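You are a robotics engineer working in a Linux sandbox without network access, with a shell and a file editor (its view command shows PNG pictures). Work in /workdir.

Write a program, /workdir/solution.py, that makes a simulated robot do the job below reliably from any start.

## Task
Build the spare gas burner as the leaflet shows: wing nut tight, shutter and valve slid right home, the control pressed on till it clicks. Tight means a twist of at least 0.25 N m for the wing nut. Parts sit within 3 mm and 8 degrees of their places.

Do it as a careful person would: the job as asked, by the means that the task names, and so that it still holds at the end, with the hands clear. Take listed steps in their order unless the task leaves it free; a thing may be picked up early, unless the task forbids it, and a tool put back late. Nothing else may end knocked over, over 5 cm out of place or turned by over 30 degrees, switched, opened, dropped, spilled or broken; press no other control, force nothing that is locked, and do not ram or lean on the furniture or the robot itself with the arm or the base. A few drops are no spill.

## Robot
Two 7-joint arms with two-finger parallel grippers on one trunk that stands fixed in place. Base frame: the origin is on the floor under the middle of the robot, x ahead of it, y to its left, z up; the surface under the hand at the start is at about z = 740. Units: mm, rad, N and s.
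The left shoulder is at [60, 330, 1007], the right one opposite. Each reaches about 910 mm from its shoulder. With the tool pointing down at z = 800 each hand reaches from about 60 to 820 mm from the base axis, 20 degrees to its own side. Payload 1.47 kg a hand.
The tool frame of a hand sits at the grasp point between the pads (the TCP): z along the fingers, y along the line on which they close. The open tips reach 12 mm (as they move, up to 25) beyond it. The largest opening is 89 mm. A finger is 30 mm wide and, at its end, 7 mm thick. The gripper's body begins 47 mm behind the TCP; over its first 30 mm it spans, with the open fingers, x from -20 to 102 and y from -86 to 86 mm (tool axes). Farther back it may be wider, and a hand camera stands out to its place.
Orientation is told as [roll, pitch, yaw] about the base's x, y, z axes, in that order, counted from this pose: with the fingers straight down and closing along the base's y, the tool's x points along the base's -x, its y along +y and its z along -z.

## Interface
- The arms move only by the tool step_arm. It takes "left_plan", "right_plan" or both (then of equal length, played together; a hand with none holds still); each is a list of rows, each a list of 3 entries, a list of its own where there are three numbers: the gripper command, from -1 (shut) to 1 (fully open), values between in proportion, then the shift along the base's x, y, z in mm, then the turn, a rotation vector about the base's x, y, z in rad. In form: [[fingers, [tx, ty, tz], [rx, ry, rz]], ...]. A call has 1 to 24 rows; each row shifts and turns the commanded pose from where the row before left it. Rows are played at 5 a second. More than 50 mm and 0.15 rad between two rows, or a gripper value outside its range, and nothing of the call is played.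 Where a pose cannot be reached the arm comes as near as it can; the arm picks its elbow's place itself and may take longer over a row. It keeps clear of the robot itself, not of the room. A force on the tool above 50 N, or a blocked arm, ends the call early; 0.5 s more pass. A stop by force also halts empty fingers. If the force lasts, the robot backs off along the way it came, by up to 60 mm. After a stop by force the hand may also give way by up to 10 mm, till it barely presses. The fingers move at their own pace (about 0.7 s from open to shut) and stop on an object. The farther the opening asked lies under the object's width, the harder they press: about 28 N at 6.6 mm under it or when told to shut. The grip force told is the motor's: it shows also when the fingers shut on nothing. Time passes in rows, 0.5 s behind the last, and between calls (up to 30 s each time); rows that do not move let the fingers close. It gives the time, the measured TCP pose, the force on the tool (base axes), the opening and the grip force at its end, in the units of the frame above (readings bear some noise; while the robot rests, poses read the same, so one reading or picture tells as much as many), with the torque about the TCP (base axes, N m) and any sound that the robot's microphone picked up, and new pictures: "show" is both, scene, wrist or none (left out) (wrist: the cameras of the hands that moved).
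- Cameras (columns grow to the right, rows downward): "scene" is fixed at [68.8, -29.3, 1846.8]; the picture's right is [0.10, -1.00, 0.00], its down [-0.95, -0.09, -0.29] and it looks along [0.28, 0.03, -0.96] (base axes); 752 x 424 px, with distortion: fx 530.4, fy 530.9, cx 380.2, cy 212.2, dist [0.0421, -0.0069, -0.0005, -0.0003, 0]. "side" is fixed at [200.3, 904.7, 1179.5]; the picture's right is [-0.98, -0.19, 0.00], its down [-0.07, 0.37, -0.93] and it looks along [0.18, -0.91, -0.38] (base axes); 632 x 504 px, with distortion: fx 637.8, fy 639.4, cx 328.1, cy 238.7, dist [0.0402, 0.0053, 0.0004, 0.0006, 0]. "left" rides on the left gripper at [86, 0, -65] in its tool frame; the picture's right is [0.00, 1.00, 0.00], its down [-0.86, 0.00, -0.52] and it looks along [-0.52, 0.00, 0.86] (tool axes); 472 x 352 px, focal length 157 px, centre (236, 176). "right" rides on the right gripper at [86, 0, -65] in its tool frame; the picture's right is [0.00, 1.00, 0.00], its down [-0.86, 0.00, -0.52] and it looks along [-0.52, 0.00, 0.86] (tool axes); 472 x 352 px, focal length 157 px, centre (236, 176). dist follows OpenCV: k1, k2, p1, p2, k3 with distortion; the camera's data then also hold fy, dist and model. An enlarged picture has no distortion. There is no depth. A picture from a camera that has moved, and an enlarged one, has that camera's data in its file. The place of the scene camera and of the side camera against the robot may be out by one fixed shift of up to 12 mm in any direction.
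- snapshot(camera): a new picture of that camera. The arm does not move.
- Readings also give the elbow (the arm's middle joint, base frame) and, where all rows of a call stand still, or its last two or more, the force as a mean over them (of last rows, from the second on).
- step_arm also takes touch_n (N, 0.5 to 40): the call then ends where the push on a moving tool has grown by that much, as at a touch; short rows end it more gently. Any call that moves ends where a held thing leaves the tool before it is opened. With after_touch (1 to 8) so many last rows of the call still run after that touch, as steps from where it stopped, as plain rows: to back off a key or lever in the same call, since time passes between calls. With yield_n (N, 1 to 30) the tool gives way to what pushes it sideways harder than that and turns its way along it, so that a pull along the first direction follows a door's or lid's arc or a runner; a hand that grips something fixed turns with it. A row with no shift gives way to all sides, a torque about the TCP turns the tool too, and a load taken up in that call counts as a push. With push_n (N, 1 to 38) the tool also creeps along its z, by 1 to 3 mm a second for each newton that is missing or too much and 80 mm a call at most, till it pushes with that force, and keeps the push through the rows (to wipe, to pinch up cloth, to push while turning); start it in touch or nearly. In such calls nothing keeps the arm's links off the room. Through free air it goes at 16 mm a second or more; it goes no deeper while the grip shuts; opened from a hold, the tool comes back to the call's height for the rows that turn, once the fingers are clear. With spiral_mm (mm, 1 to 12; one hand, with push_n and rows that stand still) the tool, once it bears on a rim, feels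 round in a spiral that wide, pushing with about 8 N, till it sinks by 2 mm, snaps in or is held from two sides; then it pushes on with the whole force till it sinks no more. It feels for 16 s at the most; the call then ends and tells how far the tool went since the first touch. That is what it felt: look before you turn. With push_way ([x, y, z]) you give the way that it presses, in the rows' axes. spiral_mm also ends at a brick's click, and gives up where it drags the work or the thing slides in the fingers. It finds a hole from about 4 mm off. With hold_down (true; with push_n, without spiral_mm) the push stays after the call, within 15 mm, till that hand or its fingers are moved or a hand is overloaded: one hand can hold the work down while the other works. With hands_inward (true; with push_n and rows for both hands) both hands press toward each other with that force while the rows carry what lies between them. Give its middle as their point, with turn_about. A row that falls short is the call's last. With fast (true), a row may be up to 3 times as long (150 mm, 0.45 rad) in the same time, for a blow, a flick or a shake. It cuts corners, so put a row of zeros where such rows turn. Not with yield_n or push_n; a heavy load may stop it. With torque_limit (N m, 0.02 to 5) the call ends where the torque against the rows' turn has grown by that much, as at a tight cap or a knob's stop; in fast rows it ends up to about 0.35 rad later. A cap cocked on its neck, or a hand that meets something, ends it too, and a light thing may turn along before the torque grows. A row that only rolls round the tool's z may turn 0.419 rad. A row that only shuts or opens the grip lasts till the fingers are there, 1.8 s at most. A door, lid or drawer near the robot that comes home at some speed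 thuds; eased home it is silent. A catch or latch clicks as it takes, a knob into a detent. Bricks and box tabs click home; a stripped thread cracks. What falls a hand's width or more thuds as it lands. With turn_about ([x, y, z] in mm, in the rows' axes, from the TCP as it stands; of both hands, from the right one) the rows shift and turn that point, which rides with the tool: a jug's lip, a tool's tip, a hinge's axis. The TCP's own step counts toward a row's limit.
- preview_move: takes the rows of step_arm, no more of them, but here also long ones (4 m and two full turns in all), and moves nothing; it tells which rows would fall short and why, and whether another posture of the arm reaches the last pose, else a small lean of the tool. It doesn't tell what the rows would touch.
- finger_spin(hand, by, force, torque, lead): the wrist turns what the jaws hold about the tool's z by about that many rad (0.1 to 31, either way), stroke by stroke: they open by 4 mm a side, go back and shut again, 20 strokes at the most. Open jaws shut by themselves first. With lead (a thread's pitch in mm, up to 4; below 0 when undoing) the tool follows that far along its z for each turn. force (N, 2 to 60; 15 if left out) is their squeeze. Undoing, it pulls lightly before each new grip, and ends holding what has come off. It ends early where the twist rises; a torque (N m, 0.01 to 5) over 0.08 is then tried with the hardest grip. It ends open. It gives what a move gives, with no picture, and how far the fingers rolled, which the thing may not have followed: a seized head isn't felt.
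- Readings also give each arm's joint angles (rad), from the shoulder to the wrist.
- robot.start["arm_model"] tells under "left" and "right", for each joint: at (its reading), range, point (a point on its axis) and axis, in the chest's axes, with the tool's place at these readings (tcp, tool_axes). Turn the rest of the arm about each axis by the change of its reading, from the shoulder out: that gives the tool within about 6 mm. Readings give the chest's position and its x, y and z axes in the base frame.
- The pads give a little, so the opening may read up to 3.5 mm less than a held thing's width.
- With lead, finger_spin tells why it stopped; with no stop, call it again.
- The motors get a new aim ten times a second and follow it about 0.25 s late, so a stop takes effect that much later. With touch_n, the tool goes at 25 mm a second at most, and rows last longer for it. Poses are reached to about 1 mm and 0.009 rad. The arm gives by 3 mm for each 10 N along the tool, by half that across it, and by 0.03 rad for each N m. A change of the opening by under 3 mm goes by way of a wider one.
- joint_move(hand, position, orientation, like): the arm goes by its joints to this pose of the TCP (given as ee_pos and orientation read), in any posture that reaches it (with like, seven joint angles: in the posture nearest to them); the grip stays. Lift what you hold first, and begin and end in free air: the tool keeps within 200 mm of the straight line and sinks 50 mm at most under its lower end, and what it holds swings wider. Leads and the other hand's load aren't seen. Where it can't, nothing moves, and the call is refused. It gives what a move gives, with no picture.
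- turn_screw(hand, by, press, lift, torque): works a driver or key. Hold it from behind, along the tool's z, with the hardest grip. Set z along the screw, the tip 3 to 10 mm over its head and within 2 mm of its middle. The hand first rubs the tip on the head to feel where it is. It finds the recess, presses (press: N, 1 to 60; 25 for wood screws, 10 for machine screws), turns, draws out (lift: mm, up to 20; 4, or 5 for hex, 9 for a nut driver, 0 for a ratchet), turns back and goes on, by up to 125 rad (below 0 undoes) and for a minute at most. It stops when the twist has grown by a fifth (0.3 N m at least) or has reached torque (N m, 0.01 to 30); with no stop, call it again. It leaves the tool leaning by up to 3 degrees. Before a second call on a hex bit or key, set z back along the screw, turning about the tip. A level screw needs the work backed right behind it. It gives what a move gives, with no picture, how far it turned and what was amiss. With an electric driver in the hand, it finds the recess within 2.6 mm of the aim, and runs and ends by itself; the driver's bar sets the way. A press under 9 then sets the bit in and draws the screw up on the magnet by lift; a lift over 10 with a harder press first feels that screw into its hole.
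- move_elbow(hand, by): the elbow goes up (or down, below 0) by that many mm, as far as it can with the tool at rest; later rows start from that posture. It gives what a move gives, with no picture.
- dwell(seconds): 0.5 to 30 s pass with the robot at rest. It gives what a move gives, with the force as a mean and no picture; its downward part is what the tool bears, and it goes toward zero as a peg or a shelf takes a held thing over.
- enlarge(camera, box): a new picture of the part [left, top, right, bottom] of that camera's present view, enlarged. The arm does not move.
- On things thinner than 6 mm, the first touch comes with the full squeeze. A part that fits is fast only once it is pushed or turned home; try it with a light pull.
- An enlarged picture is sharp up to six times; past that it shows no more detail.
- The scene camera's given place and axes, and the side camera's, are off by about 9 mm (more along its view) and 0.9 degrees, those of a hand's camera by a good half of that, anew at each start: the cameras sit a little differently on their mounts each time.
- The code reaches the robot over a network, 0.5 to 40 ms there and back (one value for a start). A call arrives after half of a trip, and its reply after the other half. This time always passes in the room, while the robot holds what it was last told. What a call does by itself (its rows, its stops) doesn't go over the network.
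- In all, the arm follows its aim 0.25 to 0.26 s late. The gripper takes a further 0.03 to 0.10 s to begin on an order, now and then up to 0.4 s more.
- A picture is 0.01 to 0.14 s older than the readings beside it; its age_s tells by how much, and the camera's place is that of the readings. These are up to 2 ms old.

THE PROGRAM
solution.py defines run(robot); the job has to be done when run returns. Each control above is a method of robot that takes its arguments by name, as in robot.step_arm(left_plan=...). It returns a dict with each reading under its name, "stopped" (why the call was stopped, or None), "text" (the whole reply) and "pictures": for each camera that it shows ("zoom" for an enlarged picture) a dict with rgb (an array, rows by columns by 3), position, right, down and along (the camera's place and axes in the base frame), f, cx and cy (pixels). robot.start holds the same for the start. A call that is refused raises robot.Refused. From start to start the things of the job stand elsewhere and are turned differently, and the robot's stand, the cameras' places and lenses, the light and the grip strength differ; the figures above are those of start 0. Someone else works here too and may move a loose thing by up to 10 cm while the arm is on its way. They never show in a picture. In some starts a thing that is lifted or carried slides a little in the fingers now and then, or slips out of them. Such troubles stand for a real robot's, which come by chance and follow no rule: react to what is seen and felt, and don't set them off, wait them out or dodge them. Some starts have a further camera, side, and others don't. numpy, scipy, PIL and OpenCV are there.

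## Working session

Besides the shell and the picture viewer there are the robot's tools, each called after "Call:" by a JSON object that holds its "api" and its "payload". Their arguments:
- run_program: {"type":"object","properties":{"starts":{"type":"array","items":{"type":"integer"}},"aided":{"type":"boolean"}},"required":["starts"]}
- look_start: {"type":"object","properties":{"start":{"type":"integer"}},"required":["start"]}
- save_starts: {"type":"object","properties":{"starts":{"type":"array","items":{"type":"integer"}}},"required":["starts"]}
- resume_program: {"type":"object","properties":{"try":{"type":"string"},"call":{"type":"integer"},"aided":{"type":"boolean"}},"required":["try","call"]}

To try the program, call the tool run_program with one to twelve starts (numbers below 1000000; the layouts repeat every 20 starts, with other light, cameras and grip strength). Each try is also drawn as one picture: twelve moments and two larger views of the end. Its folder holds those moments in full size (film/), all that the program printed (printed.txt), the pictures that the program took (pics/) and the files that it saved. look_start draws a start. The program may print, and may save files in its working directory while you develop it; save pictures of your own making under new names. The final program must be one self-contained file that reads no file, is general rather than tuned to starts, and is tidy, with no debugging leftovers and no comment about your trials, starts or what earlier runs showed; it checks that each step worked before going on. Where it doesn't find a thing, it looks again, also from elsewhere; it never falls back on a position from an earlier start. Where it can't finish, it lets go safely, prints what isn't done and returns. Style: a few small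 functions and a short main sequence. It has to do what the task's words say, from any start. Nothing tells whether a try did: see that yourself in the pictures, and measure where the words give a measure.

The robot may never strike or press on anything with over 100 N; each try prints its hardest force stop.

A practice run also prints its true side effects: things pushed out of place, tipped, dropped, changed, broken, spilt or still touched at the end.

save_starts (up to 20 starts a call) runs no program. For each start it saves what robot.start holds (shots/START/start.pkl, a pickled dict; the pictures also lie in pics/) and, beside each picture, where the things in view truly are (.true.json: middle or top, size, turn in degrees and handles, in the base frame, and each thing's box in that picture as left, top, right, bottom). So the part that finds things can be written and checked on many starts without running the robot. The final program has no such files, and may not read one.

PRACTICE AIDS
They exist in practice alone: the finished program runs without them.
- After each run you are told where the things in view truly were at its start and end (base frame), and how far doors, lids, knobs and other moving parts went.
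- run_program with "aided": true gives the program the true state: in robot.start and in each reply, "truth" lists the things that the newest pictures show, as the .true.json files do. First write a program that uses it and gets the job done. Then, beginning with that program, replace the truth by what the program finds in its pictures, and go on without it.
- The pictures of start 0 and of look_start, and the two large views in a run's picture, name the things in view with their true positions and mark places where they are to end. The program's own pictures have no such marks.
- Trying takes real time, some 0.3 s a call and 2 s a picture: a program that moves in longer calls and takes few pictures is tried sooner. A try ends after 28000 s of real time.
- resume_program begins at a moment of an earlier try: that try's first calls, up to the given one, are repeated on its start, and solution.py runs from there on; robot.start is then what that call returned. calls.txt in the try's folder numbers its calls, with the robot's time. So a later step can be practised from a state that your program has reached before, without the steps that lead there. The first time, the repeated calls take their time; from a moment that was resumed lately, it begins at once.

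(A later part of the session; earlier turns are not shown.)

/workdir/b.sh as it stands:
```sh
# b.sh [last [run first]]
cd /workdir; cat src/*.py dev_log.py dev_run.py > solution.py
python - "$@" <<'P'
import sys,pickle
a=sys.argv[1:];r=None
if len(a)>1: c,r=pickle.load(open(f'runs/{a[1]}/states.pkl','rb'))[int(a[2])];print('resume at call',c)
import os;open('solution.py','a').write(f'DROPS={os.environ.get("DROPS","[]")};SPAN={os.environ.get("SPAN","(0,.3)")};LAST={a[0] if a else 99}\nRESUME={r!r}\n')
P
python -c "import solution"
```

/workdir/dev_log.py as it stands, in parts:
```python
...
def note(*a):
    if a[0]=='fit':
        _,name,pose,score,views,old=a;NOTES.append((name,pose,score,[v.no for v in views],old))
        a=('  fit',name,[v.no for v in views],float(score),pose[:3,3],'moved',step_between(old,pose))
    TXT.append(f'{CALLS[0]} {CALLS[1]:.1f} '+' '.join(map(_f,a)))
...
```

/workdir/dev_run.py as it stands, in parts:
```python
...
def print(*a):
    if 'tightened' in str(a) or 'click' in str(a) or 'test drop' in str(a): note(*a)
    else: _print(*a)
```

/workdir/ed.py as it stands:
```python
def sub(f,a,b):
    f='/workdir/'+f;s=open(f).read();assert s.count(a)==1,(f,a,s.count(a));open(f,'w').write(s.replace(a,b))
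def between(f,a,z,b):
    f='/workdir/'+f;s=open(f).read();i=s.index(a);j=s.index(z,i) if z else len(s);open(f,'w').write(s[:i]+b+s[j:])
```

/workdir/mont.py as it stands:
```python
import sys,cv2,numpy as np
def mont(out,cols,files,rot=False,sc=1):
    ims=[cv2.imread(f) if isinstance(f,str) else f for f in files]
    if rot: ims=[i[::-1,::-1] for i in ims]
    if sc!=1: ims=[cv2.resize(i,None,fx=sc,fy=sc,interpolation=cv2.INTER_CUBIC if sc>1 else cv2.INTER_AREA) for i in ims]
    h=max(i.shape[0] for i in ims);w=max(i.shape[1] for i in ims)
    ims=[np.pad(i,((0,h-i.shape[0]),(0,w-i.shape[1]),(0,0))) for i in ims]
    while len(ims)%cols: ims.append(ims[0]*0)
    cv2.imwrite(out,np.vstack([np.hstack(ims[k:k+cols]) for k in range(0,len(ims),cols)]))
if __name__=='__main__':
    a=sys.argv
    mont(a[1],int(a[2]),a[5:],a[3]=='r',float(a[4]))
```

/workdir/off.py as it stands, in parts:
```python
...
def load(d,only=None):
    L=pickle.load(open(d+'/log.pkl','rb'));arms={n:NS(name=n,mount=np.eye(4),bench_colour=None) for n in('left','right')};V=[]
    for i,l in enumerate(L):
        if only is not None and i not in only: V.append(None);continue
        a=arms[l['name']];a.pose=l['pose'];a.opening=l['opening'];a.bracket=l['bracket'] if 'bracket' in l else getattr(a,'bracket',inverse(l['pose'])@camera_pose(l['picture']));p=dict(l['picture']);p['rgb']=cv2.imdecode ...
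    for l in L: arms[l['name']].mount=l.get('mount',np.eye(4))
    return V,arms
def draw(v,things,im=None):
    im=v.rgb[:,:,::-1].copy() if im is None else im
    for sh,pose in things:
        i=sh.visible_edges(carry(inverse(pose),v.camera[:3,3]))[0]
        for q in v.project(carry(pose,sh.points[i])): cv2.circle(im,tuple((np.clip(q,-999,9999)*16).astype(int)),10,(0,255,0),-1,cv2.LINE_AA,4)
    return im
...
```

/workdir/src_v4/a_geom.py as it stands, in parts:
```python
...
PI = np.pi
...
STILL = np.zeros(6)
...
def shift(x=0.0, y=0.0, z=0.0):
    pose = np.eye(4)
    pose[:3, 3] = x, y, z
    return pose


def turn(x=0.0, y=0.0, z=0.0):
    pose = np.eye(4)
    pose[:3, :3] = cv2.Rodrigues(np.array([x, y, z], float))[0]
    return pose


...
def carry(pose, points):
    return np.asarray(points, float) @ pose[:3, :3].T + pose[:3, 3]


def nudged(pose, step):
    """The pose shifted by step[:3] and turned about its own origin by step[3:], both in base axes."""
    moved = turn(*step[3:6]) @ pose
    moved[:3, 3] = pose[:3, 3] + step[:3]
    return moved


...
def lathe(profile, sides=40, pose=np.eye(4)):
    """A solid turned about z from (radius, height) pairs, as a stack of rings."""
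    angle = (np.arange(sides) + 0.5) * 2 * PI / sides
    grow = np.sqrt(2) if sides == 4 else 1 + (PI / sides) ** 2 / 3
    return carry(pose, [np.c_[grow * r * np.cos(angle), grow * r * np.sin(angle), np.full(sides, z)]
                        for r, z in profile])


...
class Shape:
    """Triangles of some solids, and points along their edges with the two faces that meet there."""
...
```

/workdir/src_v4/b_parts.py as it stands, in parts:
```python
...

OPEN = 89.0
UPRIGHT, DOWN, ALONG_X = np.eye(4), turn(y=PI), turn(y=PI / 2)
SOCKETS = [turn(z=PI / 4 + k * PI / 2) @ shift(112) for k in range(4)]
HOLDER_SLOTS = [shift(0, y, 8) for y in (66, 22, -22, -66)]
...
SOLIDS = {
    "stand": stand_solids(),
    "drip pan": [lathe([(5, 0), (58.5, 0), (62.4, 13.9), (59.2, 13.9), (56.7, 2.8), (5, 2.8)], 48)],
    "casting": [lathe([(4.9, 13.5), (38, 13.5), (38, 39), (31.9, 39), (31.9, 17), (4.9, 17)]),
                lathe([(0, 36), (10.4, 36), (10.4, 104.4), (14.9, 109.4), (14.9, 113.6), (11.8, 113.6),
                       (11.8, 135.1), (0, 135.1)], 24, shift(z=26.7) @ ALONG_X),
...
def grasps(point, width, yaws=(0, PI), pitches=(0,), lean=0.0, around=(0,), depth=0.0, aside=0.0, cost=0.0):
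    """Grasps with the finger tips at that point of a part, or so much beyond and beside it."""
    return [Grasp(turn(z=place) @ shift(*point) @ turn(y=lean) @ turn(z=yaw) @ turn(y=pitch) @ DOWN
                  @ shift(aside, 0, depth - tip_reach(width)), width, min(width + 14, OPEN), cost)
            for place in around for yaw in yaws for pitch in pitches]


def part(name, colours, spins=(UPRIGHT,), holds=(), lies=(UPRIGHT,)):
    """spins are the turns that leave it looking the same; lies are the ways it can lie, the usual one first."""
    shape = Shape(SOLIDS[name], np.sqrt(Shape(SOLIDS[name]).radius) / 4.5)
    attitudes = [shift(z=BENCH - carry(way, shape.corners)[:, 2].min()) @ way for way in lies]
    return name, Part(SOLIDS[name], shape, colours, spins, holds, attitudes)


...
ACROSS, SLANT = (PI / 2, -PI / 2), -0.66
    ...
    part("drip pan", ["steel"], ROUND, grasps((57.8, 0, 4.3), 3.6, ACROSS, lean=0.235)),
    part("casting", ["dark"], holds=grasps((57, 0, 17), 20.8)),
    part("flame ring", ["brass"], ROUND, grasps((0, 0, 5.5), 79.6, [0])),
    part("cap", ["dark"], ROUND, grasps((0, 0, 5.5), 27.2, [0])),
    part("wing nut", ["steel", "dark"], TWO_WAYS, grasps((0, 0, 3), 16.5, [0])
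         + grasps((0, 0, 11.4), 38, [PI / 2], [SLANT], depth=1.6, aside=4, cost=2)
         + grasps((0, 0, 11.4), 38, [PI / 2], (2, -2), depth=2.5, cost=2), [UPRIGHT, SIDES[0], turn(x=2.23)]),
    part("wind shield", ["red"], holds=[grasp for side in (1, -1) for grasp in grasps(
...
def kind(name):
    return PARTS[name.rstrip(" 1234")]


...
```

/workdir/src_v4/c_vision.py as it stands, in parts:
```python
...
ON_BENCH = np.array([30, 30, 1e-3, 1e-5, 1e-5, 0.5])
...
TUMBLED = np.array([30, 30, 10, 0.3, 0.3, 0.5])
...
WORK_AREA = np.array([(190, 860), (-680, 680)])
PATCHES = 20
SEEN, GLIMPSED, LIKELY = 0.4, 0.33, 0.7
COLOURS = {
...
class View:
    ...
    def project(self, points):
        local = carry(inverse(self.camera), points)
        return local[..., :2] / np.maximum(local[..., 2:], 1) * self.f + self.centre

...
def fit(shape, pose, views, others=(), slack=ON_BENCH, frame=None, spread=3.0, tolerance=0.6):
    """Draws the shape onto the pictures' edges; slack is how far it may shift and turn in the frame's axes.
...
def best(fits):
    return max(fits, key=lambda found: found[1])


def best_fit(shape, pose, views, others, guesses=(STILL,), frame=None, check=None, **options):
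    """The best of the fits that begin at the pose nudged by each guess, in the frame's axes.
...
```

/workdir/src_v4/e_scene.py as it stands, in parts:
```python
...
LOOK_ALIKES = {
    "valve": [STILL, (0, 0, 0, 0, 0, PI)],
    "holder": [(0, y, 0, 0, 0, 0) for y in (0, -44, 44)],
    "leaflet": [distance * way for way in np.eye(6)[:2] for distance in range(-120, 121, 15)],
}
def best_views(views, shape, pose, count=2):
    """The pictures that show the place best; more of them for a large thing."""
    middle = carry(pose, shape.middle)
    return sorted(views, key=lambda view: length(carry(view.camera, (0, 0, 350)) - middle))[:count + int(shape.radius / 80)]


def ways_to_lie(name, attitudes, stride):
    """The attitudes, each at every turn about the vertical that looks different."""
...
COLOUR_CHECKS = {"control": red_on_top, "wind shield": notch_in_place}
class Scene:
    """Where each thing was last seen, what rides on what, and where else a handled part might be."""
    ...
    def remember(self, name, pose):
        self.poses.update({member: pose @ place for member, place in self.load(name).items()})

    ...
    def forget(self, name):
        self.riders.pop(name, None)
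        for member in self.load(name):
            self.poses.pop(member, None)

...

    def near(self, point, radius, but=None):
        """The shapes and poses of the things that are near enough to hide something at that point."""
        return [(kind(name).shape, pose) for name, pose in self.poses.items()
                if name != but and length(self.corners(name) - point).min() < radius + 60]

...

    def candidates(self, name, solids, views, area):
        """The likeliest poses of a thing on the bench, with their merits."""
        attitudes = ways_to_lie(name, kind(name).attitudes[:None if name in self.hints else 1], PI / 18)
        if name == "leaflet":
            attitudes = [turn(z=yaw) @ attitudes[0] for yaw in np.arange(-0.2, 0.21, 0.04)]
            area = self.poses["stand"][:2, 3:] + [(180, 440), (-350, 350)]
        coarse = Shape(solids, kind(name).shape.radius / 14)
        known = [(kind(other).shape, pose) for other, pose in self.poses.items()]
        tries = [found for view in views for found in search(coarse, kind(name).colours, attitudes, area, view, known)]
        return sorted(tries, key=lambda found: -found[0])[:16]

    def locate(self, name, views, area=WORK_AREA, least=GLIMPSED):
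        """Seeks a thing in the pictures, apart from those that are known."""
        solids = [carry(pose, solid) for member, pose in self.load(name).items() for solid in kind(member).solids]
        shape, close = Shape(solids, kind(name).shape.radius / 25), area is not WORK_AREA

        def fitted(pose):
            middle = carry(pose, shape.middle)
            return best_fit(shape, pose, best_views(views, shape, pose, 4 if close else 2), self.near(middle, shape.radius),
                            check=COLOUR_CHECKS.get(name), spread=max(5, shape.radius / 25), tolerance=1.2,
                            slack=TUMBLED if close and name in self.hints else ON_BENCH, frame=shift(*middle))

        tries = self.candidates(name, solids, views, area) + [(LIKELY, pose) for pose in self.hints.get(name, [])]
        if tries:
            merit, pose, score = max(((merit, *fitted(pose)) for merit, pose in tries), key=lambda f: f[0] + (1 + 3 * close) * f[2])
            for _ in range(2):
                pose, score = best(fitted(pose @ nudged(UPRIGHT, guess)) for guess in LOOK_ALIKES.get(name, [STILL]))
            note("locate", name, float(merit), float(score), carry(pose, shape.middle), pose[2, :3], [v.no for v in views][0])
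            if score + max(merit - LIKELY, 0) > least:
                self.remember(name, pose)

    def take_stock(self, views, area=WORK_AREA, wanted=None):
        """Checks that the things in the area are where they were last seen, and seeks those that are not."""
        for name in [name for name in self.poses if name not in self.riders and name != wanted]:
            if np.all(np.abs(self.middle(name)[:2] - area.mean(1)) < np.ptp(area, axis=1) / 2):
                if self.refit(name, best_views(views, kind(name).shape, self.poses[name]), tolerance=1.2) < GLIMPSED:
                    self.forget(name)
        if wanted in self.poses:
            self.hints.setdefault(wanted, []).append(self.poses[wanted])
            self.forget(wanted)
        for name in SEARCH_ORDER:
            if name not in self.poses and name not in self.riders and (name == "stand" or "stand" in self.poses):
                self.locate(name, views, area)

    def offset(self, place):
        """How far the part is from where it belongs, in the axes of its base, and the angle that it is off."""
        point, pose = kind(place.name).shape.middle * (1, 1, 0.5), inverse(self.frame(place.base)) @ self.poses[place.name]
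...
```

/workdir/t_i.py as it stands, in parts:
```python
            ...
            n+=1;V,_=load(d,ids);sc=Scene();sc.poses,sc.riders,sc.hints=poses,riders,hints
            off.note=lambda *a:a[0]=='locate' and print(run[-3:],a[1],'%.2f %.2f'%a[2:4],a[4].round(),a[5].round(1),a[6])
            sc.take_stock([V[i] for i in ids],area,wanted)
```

```bash
cd /workdir; cat > t_j.py <<'P'
from off import *
ims=[]
def model(r,z0):
    return [lathe([(4.9,z0),(r,z0),(r, 13.5), (38, 13.5), (38, 39), (31.9, 39), (31.9, 17), (4.9, 17)])]+SOLIDS['casting'][1:]
D=[]
for run,c,yaw in (('174',(312,45),-74),('166',(394,-33),-108)):
    V,_=load('runs/025_start'+run,[27,28,29,30]);V=V[27:31]
    pose=shift(*c,740+40)@turn(z=np.radians(yaw))@shift(-48.4)@turn(x=PI)
    D.append((V,pose))
    for r in (11,12,13,14,15,16):
      print(run,r,[round(fit(Shape(model(r,z0),1.5),pose,V,slack=TUMBLED,spread=3,tolerance=.6)[1],3) for z0 in (-2,0,2,4)])
sh=Shape(model(14,0),1.5)
for V,pose in D:
    p,s=fit(sh,pose,V,slack=TUMBLED,spread=3,tolerance=.6);print(p,s)
    for v in V:
        q=v.project(carry(p,sh.middle)).astype(int);im=cv2.copyMakeBorder(draw(v,[(sh,p)]),90,90,90,90,0)
        ims.append(im[q[1]:q[1]+180,q[0]:q[0]+180])
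mont('/tmp/m.png',4,ims,False,1.8)
P
python t_j.py
```

```text
174 11 [0.48, 0.492, 0.495, 0.484]
174 12 [0.472, 0.493, 0.494, 0.476]
174 13 [0.479, 0.491, 0.484, 0.475]
174 14 [0.486, 0.489, 0.488, 0.503]
174 15 [0.514, 0.552, 0.549, 0.523]
174 16 [0.495, 0.518, 0.548, 0.503]
166 11 [0.459, 0.472, 0.476, 0.479]
166 12 [0.456, 0.463, 0.483, 0.483]
166 13 [0.452, 0.454, 0.462, 0.449]
166 14 [0.472, 0.47, 0.471, 0.463]
166 15 [0.516, 0.534, 0.533, 0.515]
166 16 [0.503, 0.532, 0.564, 0.547]
[[  0.27   -0.963   0.008 298.009]
 [ -0.963  -0.27   -0.009  91.807]
 [  0.011  -0.006  -1.    780.991]
 [  0.      0.      0.      1.   ]] 0.488556338028169
[[ -0.305  -0.952  -0.013 409.003]
 [ -0.952   0.305  -0.005  12.517]
 [  0.009   0.01   -1.    780.956]
 [  0.      0.      0.      1.   ]] 0.46993229788928714Traceback (most recent call last):
  File "/workdir/t_j.py", line 18, in <module>
    mont('/tmp/m.png',4,ims,False,1.8)
    ~~~~^^^^^^^^^^^^^^^^^^^^^^^^^^^^^^
  File "/workdir/mont.py", line 5, in mont
    if sc!=1: ims=[cv2.resize(i,None,fx=sc,fy=sc,interpolation=cv2.INTER_CUBIC if sc>1 else cv2.INTER_AREA) for i in ims]
                   ~~~~~~~~~~^^^^^^^^^^^^^^^^^^^^^^^^^^^^^^^^^^^^^^^^^^^^^^^^^^^^^^^^^^^^^^^^^^^^^^^^^^^^^^
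cv2.error: OpenCV(4.12.0) /io/opencv/modules/imgproc/src/resize.cpp:4208: error: (-215:Assertion failed) !ssize.empty() in function 'resize'
```

```bash
cd /workdir; sed -i 's/sh=Shape(model(14,0),1.5)/sh=Shape(model(15.5,2),3)/; s/ims.append(im\[q/if 0<q[1]<352 and 0<q[0]<472: ims.append(im[q/; s/for r in (11,12,13,14,15,16)/for r in (15.5,16,17)/; s/(-2,0,2,4)/(1,2,3)/' t_j.py; python t_j.py
```

```text
174 15.5 [0.575, 0.571, 0.551]
174 16 [0.546, 0.548, 0.534]
174 17 [0.497, 0.484, 0.487]
166 15.5 [0.566, 0.583, 0.566]
166 16 [0.555, 0.564, 0.555]
166 17 [0.483, 0.469, 0.468]
[[  0.27   -0.963   0.01  298.019]
 [ -0.963  -0.27   -0.007  91.77 ]
 [  0.009  -0.008  -1.    781.19 ]
 [  0.      0.      0.      1.   ]] 0.5729257641921397
[[ -0.304  -0.953   0.004 408.59 ]
 [ -0.953   0.304  -0.012  12.764]
 [  0.011  -0.008  -1.    781.129]
 [  0.      0.      0.      1.   ]] 0.5757575757575758
```

View /tmp/m.png

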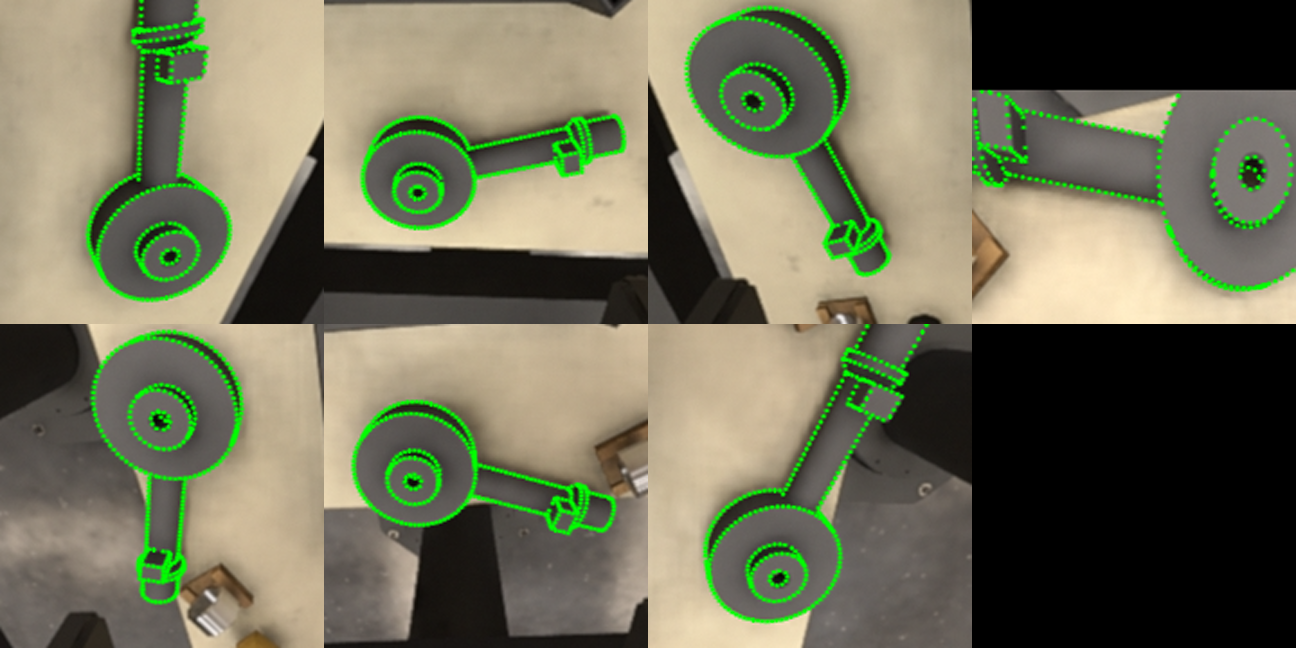

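```bash
cd /workdir; cat > t_j.py <<'P'
from off import *
from scipy.spatial import ConvexHull
def model(r,u,fl=17):
    return [lathe([(4.9,0),(r,0),(r, u), (38, u), (38, 39), (31.9, 39), (31.9, fl), (4.9, fl)])]+SOLIDS['casting'][1:]
for run,c,yaw,first,rolls in (('174',(312,45,760),-74,27,[PI]),('166',(394,-33,760),-108,27,[PI]),('160',(364,66,768),-107,29,[1.1,-1.1]),('163',(448,-4,767),-90,27,[1.1,-1.1])):
    V,_=load('runs/025_start'+run,range(first,first+4));V=V[first:first+4]
    sh=Shape(model(15.5,12),1.5)
    p,s=best(fit(sh,shift(*c)@turn(z=np.radians(yaw))@turn(y=pt)@turn(x=r)@shift(*-sh.middle),V,slack=TUMBLED,spread=5,tolerance=.8,frame=shift(*c)) for r in rolls for pt in (0,.15))
    print(run,s,Rotation.from_matrix(p[:3,:3]).as_euler('xyz'),[carry(p,q.reshape(-1,3))[:,2].min().round(1) for q in model(15.5,12)],carry(p,model(15.5,12)[0][1])[:,2].min())
    print([(u,round(fit(Shape(model(15.5,u),1.5),p,V,slack=TUMBLED,spread=2,tolerance=.6)[1],3)) for u in (10,11,12,12.5,13,13.5,14)])
P
python t_j.py; grep -h -A3 "plan casting" runs/024_start21[2-4]/notes.txt | head -3;  for s in 212 213 214; do awk '/plan casting/{f=1} f&&/carried/{print;exit}' runs/024_start$s/notes.txt | cut -c1-60; done; cat t_f.py t_d.py
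```

```text
174 0.6424532405393649 [-3.141 -0.018 -1.299] [740.1, 740.2, 764.5] 779.5237091493643
[(10, 0.444), (11, 0.511), (12, 0.548), (12.5, 0.544), (13, 0.547), (13.5, 0.552), (14, 0.546)]
166 0.6502329192546584 [-3.142 -0.018 -1.881] [739.9, 739.9, 764.2] 779.2770073667937
[(10, 0.531), (11, 0.558), (12, 0.575), (12.5, 0.57), (13, 0.561), (13.5, 0.555), (14, 0.547)]
160 0.6082510578279267 [ 1.126  0.223 -1.871] [740.1, 739.4, 740.2] 755.4933252226958
[(10, 0.509), (11, 0.503), (12, 0.507), (12.5, 0.554), (13, 0.585), (13.5, 0.579), (14, 0.556)]
163 0.5944326990838619 [ 1.07   0.204 -1.567] [739.3, 740.8, 739.9] 753.5295277691444
[(10, 0.486), (11, 0.431), (12, 0.49), (12.5, 0.538), (13, 0.557), (13.5, 0.542), (14, 0.525)]
128 188.3 plan casting right 0 0.29 0.19 0.00 stand
132 195.9   fit casting [21] 0.89 [312.8 22.8 740.0] moved [0.5 -0.4 -0.0 | 0.0 0.0 -0.4]
137 201.1       err 4 [-0.1 -0.1 -0.2 | 0.1 0.0 0.2]
145 212.3 carried 20.70 [0.7 0.3 -5.6] [-0.098, 0.314, 0.7, 
141 218.1 carried 20.80 [0.1 -0.3 -6.3] [-1.473, -0.634, 1.8
148 216.4 carried 20.80 [0.1 0.4 -5.8] [0.679, 0.274, -0.094
from t_d import *
for k,P in PARTS.items():
    if len(P.attitudes)>1:
        print(k)
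        for a in P.attitudes: print('  ',a[2,:3].round(2),[round(max([carry(t,hand_corners(g.width))[:,2].min()-740 for s in P.spins if (t:=a@s@g.tool)[2,2]<-.5],default=-99),1) for g in P.grasps])
from off import *
import off
class A(Arm):
    def __init__(s,name): s.name=name;s.side=1 if name=='left' else -1;s.shoulder=np.array([60,330*s.side,1007.])
arms=[A('left'),A('right')]
def scene_of(n):
    S=Scene();tr=truth(n);tr['holder']=tr.pop('full holder',None);tr['shutter rest']=tr.pop('shutter on rest',shift(300,0,740))
    if tr['holder'] is None: tr['holder']=shift(303,341,740)@turn(z=np.radians(-172))
    for k,p in tr.items(): S.remember(k,p)
    S.remember('leaflet',shift(S.poses['stand'][0,3]+150,0,740));return S
if __name__=='__main__':
  for k,P in PARTS.items():
    if len(P.attitudes)>1: print(k,[[round(max([carry(t,hand_corners(g.width))[:,2].min()-740 for s in P.spins if (t:=a@s@g.tool)[2,2]<-.69],default=-99),1) for g in P.grasps if g.cost==1 and g.width>13] for a in P.attitudes])
  for a in arms: p=shift(450,100,900)@turn(z=1)@DOWN;print(a.twist(p),a.side*(heading(p@DOWN)-a.bearing(p))%(2*PI),a.yaw(p))
  for n in range(20):
    S=scene_of(n);out=[];off.note=lambda *a:out.append(a);t=time.time();s=''
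    for st in STEPS:
        try: p=make_plan(S,arms,st)
        except Setback as e: print(e)
        o=out[-1];s+=f' {o[2][0]}{o[3]}:{o[4]+o[5]:.1f}'+('' if o[7]=='stand' else f'>{o[7]}');S.riders.pop(st.name,0);S.poses[st.name]=S.poses['stand']@st.seat
    print(n,s,round(time.time()-t))
```

```bash
cd /workdir; python - <<'P'
from ed import *
sub('src/b_parts.py','''lathe([(4.9, 13.5), (38, 13.5), (38, 39)''','''lathe([(4.9, 0), (15.5, 0), (15.5, 13.5), (38, 13.5), (38, 39)''')
sub('src/b_parts.py','''    part("casting", ["dark"], holds=grasps((57, 0, 17), 20.8)),
''','''    part("casting", ["dark"], holds=grasps((57, 0, 17), 20.8)
         + [grasp for roll in (0.7, -0.7) for grasp in grasps(
             (0, -57, 26.7), 20.8, ACROSS, lean=roll, around=[PI / 2], depth=8, cost=2)]
         + grasps((0, 0, 12), 31, ACROSS, [-0.75 * PI], aside=14.5, cost=2),
         lies=[UPRIGHT, turn(y=-0.018) @ turn(x=PI), *(turn(y=0.2) @ turn(x=roll) for roll in (1.1, -1.1, *ACROSS))]),
''')
sub('src/e_scene.py','''    def candidates(self, name, solids, views, area):
        """The likeliest poses of a thing on the bench, with their merits."""
        attitudes = ways_to_lie(name, kind(name).attitudes[:None if name in self.hints else 1], PI / 18)
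''','''    def candidates(self, name, solids, views, area, rise):
        """The likeliest poses of a thing that lies so high over the bench, with their merits."""
        attitudes = ways_to_lie(name, shift(z=rise) @ kind(name).attitudes[:None if name in self.hints else 1], PI / 18)
''')
sub('src/e_scene.py','''for other, pose in self.poses.items()]
        tries''','''for other, pose in self.poses.items() if not rise]
        tries''')
sub('src/e_scene.py','area=WORK_AREA, least=GLIMPSED):','area=WORK_AREA, least=GLIMPSED, rise=0):')
sub('src/e_scene.py','self.candidates(name, solids, views, area)','self.candidates(name, solids, views, area, rise)')
sub('src/e_scene.py','''                self.locate(name, views, area)
''','''                self.locate(name, views, area)
        if wanted and wanted not in self.poses:
            self.locate(wanted, views, area, SURE, DECK)
''')
sub('src/c_vision.py','SEEN, GLIMPSED, LIKELY = 0.4, 0.33, 0.7','GLIMPSED, SEEN, SURE, LIKELY = 0.33, 0.4, 0.5, 0.7')
sub('src/b_parts.py','OPEN = 89.0\n','OPEN = 89.0\nDECK = 42.0\n')
P
python t_f.py; (time N=1 python t_i.py casting 025_start160 025_start162 025_start166 > o1.txt) 2>&1 | grep real &  N=1 python t_i.py casting 025_start163 025_start171 025_start174 >o2.txt; wait; cat o1.txt o2.txt
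```

```text
casting
   [0. 0. 1.] [17.0, 17.0, 9.4, 9.4, 9.4, 9.4, -99, -99]
   [ 0.02  0.   -1.  ] [-99, -99, -99, -99, -99, -99, 26.9, 26.9]
   [-0.2   0.87  0.44] [-99, -99, 11.8, 11.8, -99, -99, -99, -99]
   [-0.2  -0.87  0.44] [-99, -99, -99, -99, 11.8, 11.8, -99, -99]
   [-0.2   0.98  0.  ] [-99, -99, 6.0, 6.0, -99, -99, -99, 0.9]
   [-0.2  -0.98  0.  ] [-99, -99, -99, -99, 6.0, 6.0, 0.9, -99]
wing nut
   [0. 0. 1.] [3.0, -1.5, -99, -99]
   [0. 1. 0.] [-99, -1.5, -0.3, -0.3]
   [ 0.    0.79 -0.61] [-99, -99, 0.1, 0.1]
shutter
   [-1.  0.  0.] [8.3, 8.3, 1.9]
   [0. 0. 1.] [-99, -99, 1.6]
valve
   [0. 0. 1.] [12.0, 12.0, 28.0, 28.0, 7.8, 7.8, 7.8, 7.8, 8.8, 8.8, -99, -99, -99, -99]
   [0. 1. 0.] [-99, -99, -99, -99, -99, -99, -99, -99, -99, 1.8, 3.8, -99, -99, 3.8]
   [ 0. -1.  0.] [-99, -99, -99, -99, -99, -99, -99, -99, 1.8, -99, -99, 3.8, 3.8, -99]
   [-0.82  0.    0.57] [6.8, -26.0, 15.8, -16.9, -99, 10.9, 10.9, -99, -99, -99, -99, -99, -99, -99]
   [0.84 0.   0.54] [-29.5, 6.5, -20.9, 15.2, 10.3, -99, -99, 10.3, -99, -99, -99, -99, -99, -99]
control
   [0. 0. 1.] [3.0, 1.7, -99]
   [-1.  0.  0.] [-99, 0.9, 2.2]
   [-0.  0. -1.] [-99, -99, 1.1]
pot support
   [0. 1. 0.] [-99, -99, -99, -47.6, -99, -99, -99, -99, -99, -12.0, -99, -99, -99, -99, -99, 1.2, 2.0, -99, -99, 2.0]
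   [ 0. -1.  0.] [-99, -99, -99, -99, -12.0, -99, -99, -99, -47.6, -99, -99, -99, -99, -99, 1.2, -99, -99, 2.0, 2.0, -99]
   [0.85 0.   0.53] [-8.7, -10.8, -10.8, -99, -99, -8.7, -10.8, -10.8, -99, -99, 23.5, -99, 23.7, -99, -99, -99, -99, -99, -99, -99]
real	2m34.631s
160 casting 0.78 0.74 [364.  66. 768.] [-0.2  0.9  0.4] 29
162 casting 0.45 0.26 [431. -33. 775.] [-0.4 -0.1  0.9] 27
162 wing nut 0.45 0.24 [435. -18. 749.] [-0. -0.  1.] 27
162 casting 0.80 0.80 [438. -30. 801.] [-0.  -0.1  1. ] 27
166 casting 0.76 0.74 [394. -34. 760.] [ 0.  0. -1.] 27
166 shutter rest 0.80 0.63 [ 404. -133.  759.] [-0. -0.  1.] 27
163 casting 0.82 0.72 [448.  -4. 767.] [-0.2  0.9  0.5] 27
163 wing nut 0.49 0.21 [486.  71. 749.] [0. 0. 1.] 27
171 casting 0.70 0.29 [178. 230. 671.] [-0.6  0.4  0.7] 27
171 wing nut 0.35 0.18 [578. 122. 749.] [0. 0. 1.] 27
171 casting 0.73 0.75 [448.  23. 804.] [-0.2 -0.3  0.9] 27
174 casting 0.78 0.71 [311.  45. 761.] [ 0. -0. -1.] 27
174 control 0.31 0.30 [329. -24. 749.] [-0. -0.  1.] 27
```

```bash
cd /workdir; python - <<'P'
from ed import *
sub('src/b_parts.py','[-0.75 * PI], aside=14.5','[0.75 * PI], aside=-14.5')
sub('src/e_scene.py','''                self.locate(name, views, area)
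        if wanted and wanted not in self.poses:
            self.locate(wanted, views, area, SURE, DECK)
''','''                if self.locate(name, views, area) < SURE and name == wanted:
                    self.locate(name, views, area, SURE, DECK)
''')
between('src/e_scene.py','    def locate(','    def take_stock','''    def locate(self, name, views, area=WORK_AREA, least=GLIMPSED, rise=0):
        """Seeks a thing in the pictures, apart from those that are known. Gives how well the best find fits."""
        solids = [carry(pose, solid) for member, pose in self.load(name).items() for solid in kind(member).solids]
        shape, close = Shape(solids, kind(name).shape.radius / 25), area is not WORK_AREA

        def fitted(pose):
            middle = carry(pose, shape.middle)
            return best_fit(shape, pose, best_views(views, shape, pose, 4 if close else 2), self.near(middle, shape.radius, name),
                            check=COLOUR_CHECKS.get(name), spread=max(5, shape.radius / 25), tolerance=1.2,
                            slack=TUMBLED if close and name in self.hints else ON_BENCH, frame=shift(*middle))

        tries = self.candidates(name, solids, views, area, rise) + [(LIKELY, pose) for pose in self.hints.get(name, [])]
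        if not tries:
            return 0.0
        merit, pose, score = max(((merit, *fitted(pose)) for merit, pose in tries), key=lambda f: f[0] + (1 + 3 * close) * f[2])
        for _ in range(2):
            pose, score = best(fitted(pose @ nudged(UPRIGHT, guess)) for guess in LOOK_ALIKES.get(name, [STILL]))
        note("locate", name, float(merit), float(score), carry(pose, shape.middle), pose[2, :3], [v.no for v in views][0], rise)
        if score + max(merit - LIKELY, 0) > least:
            self.remember(name, pose)
        return score

''')
sub('src/e_scene.py','def near(self, point, radius, but=None):','def near(self, point, radius, but):')
sub('t_i.py',"a[0]=='locate' and print(run[-3:]","a[0]=='locate' and a[1]==wanted and print(run[:3],run[-3:]")
sub('t_i.py',"a[6])","a[6],'RISE'*bool(a[7]))")
P
grep -n "\.near(" src/*; python - <<'P'
import glob,pickle
R=[]
for f in sorted(glob.glob('/workdir/runs/*/stock.pkl')):
    w=[pickle.loads(s)[-1] for s in pickle.load(open(f,'rb'))];w=[x for x in w if x]
    if w: print(f.split('/')[-2],len(w),len(set(w)))
P
```

```text
src/e_scene.py:104:        others = self.near(self.middle(name), shape.radius, name)
src/e_scene.py:134:            return best_fit(shape, pose, best_views(views, shape, pose, 4 if close else 2), self.near(middle, shape.radius, name),
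019_start104 2 2
019_start108 1 1
019_start111 3 2
019_start112 6 5
019_start114 13 4
019_start115 8 2
019_start119 2 2
021_start111 5 4
021_start114 9 4
021_start115 5 3
021_start120 3 3
021_start123 1 1
021_start125 2 2
021_start127 1 1
021_start130 3 2
021_start133 3 3
021_start136 5 5
021_start137 3 3
021_start138 5 4
022_start141 18 7
022_start143 32 7
022_start145 32 8
022_start148 30 8
022_start149 27 8
022_start152 29 8
022_start156 10 8
022_start157 31 7
023_start201 1 1
023_start202 1 1
023_start203 1 1
023_start204 1 1
023_start205 1 1
023_start210 2 2
024_start205 3 2
024_start212 6 1
024_start213 1 1
024_start214 2 2
024_start215 3 3
024_start217 2 2
024_start218 2 2
024_start225 3 3
025_start160 3 2
025_start162 2 2
025_start163 2 2
025_start166 6 5
025_start167 6 5
025_start171 2 2
025_start174 12 2
025_start178 17 3
```

```bash
cd /workdir; cat > t_k.py <<'P'
# phantom check of the raised search
from off import *
import off
for run in sys.argv[1:]:
    d='runs/'+run;done=set()
    for s in pickle.load(open(d+'/stock.pkl','rb')):
        poses,riders,hints,ids,area,wanted=pickle.loads(s)
        if wanted and wanted not in done:
            done.add(wanted);V,_=load(d,ids);sc=Scene();sc.poses,sc.riders,sc.hints=poses,riders,hints;V=[V[i] for i in ids];out=[]
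            off.note=lambda *a:a[0]=='locate' and out.append('%.2f %.2f %s %s'%(a[2],a[3],a[4].round(),a[5].round(1)))
            if wanted in sc.poses: sc.hints.setdefault(wanted,[]).append(sc.poses[wanted]);sc.forget(wanted)
            sc.locate(wanted,V,area);sc.hints[wanted]=[];sc.locate(wanted,V,area,SURE,DECK)
            print(run[:3],run[-3:],ids[0],wanted,' | '.join(out),flush=True)
P
nohup python t_k.py 022_start141 022_start143 022_start145 022_start148 022_start149 022_start152 022_start156 022_start157 025_start167 025_start178 025_start166 025_start160 025_start163 > o3.txt 2>&1 &
python t_f.py | head -7; DROPS="['casting']" SPAN="(0.05,.8)" sh b.sh 3
```

```text
casting
   [0. 0. 1.] [17.0, 17.0, 9.4, 9.4, 9.4, 9.4, -99, -99]
   [ 0.02  0.   -1.  ] [-99, -99, -99, -99, -99, -99, 14.6, 14.6]
   [-0.2   0.87  0.44] [-99, -99, 11.8, 11.8, -99, -99, -99, -99]
   [-0.2  -0.87  0.44] [-99, -99, -99, -99, 11.8, 11.8, -99, -99]
   [-0.2   0.98  0.  ] [-99, -99, 6.0, 6.0, -99, -99, 13.5, -99]
   [-0.2  -0.98  0.  ] [-99, -99, -99, -99, 6.0, 6.0, -99, 13.5]
```

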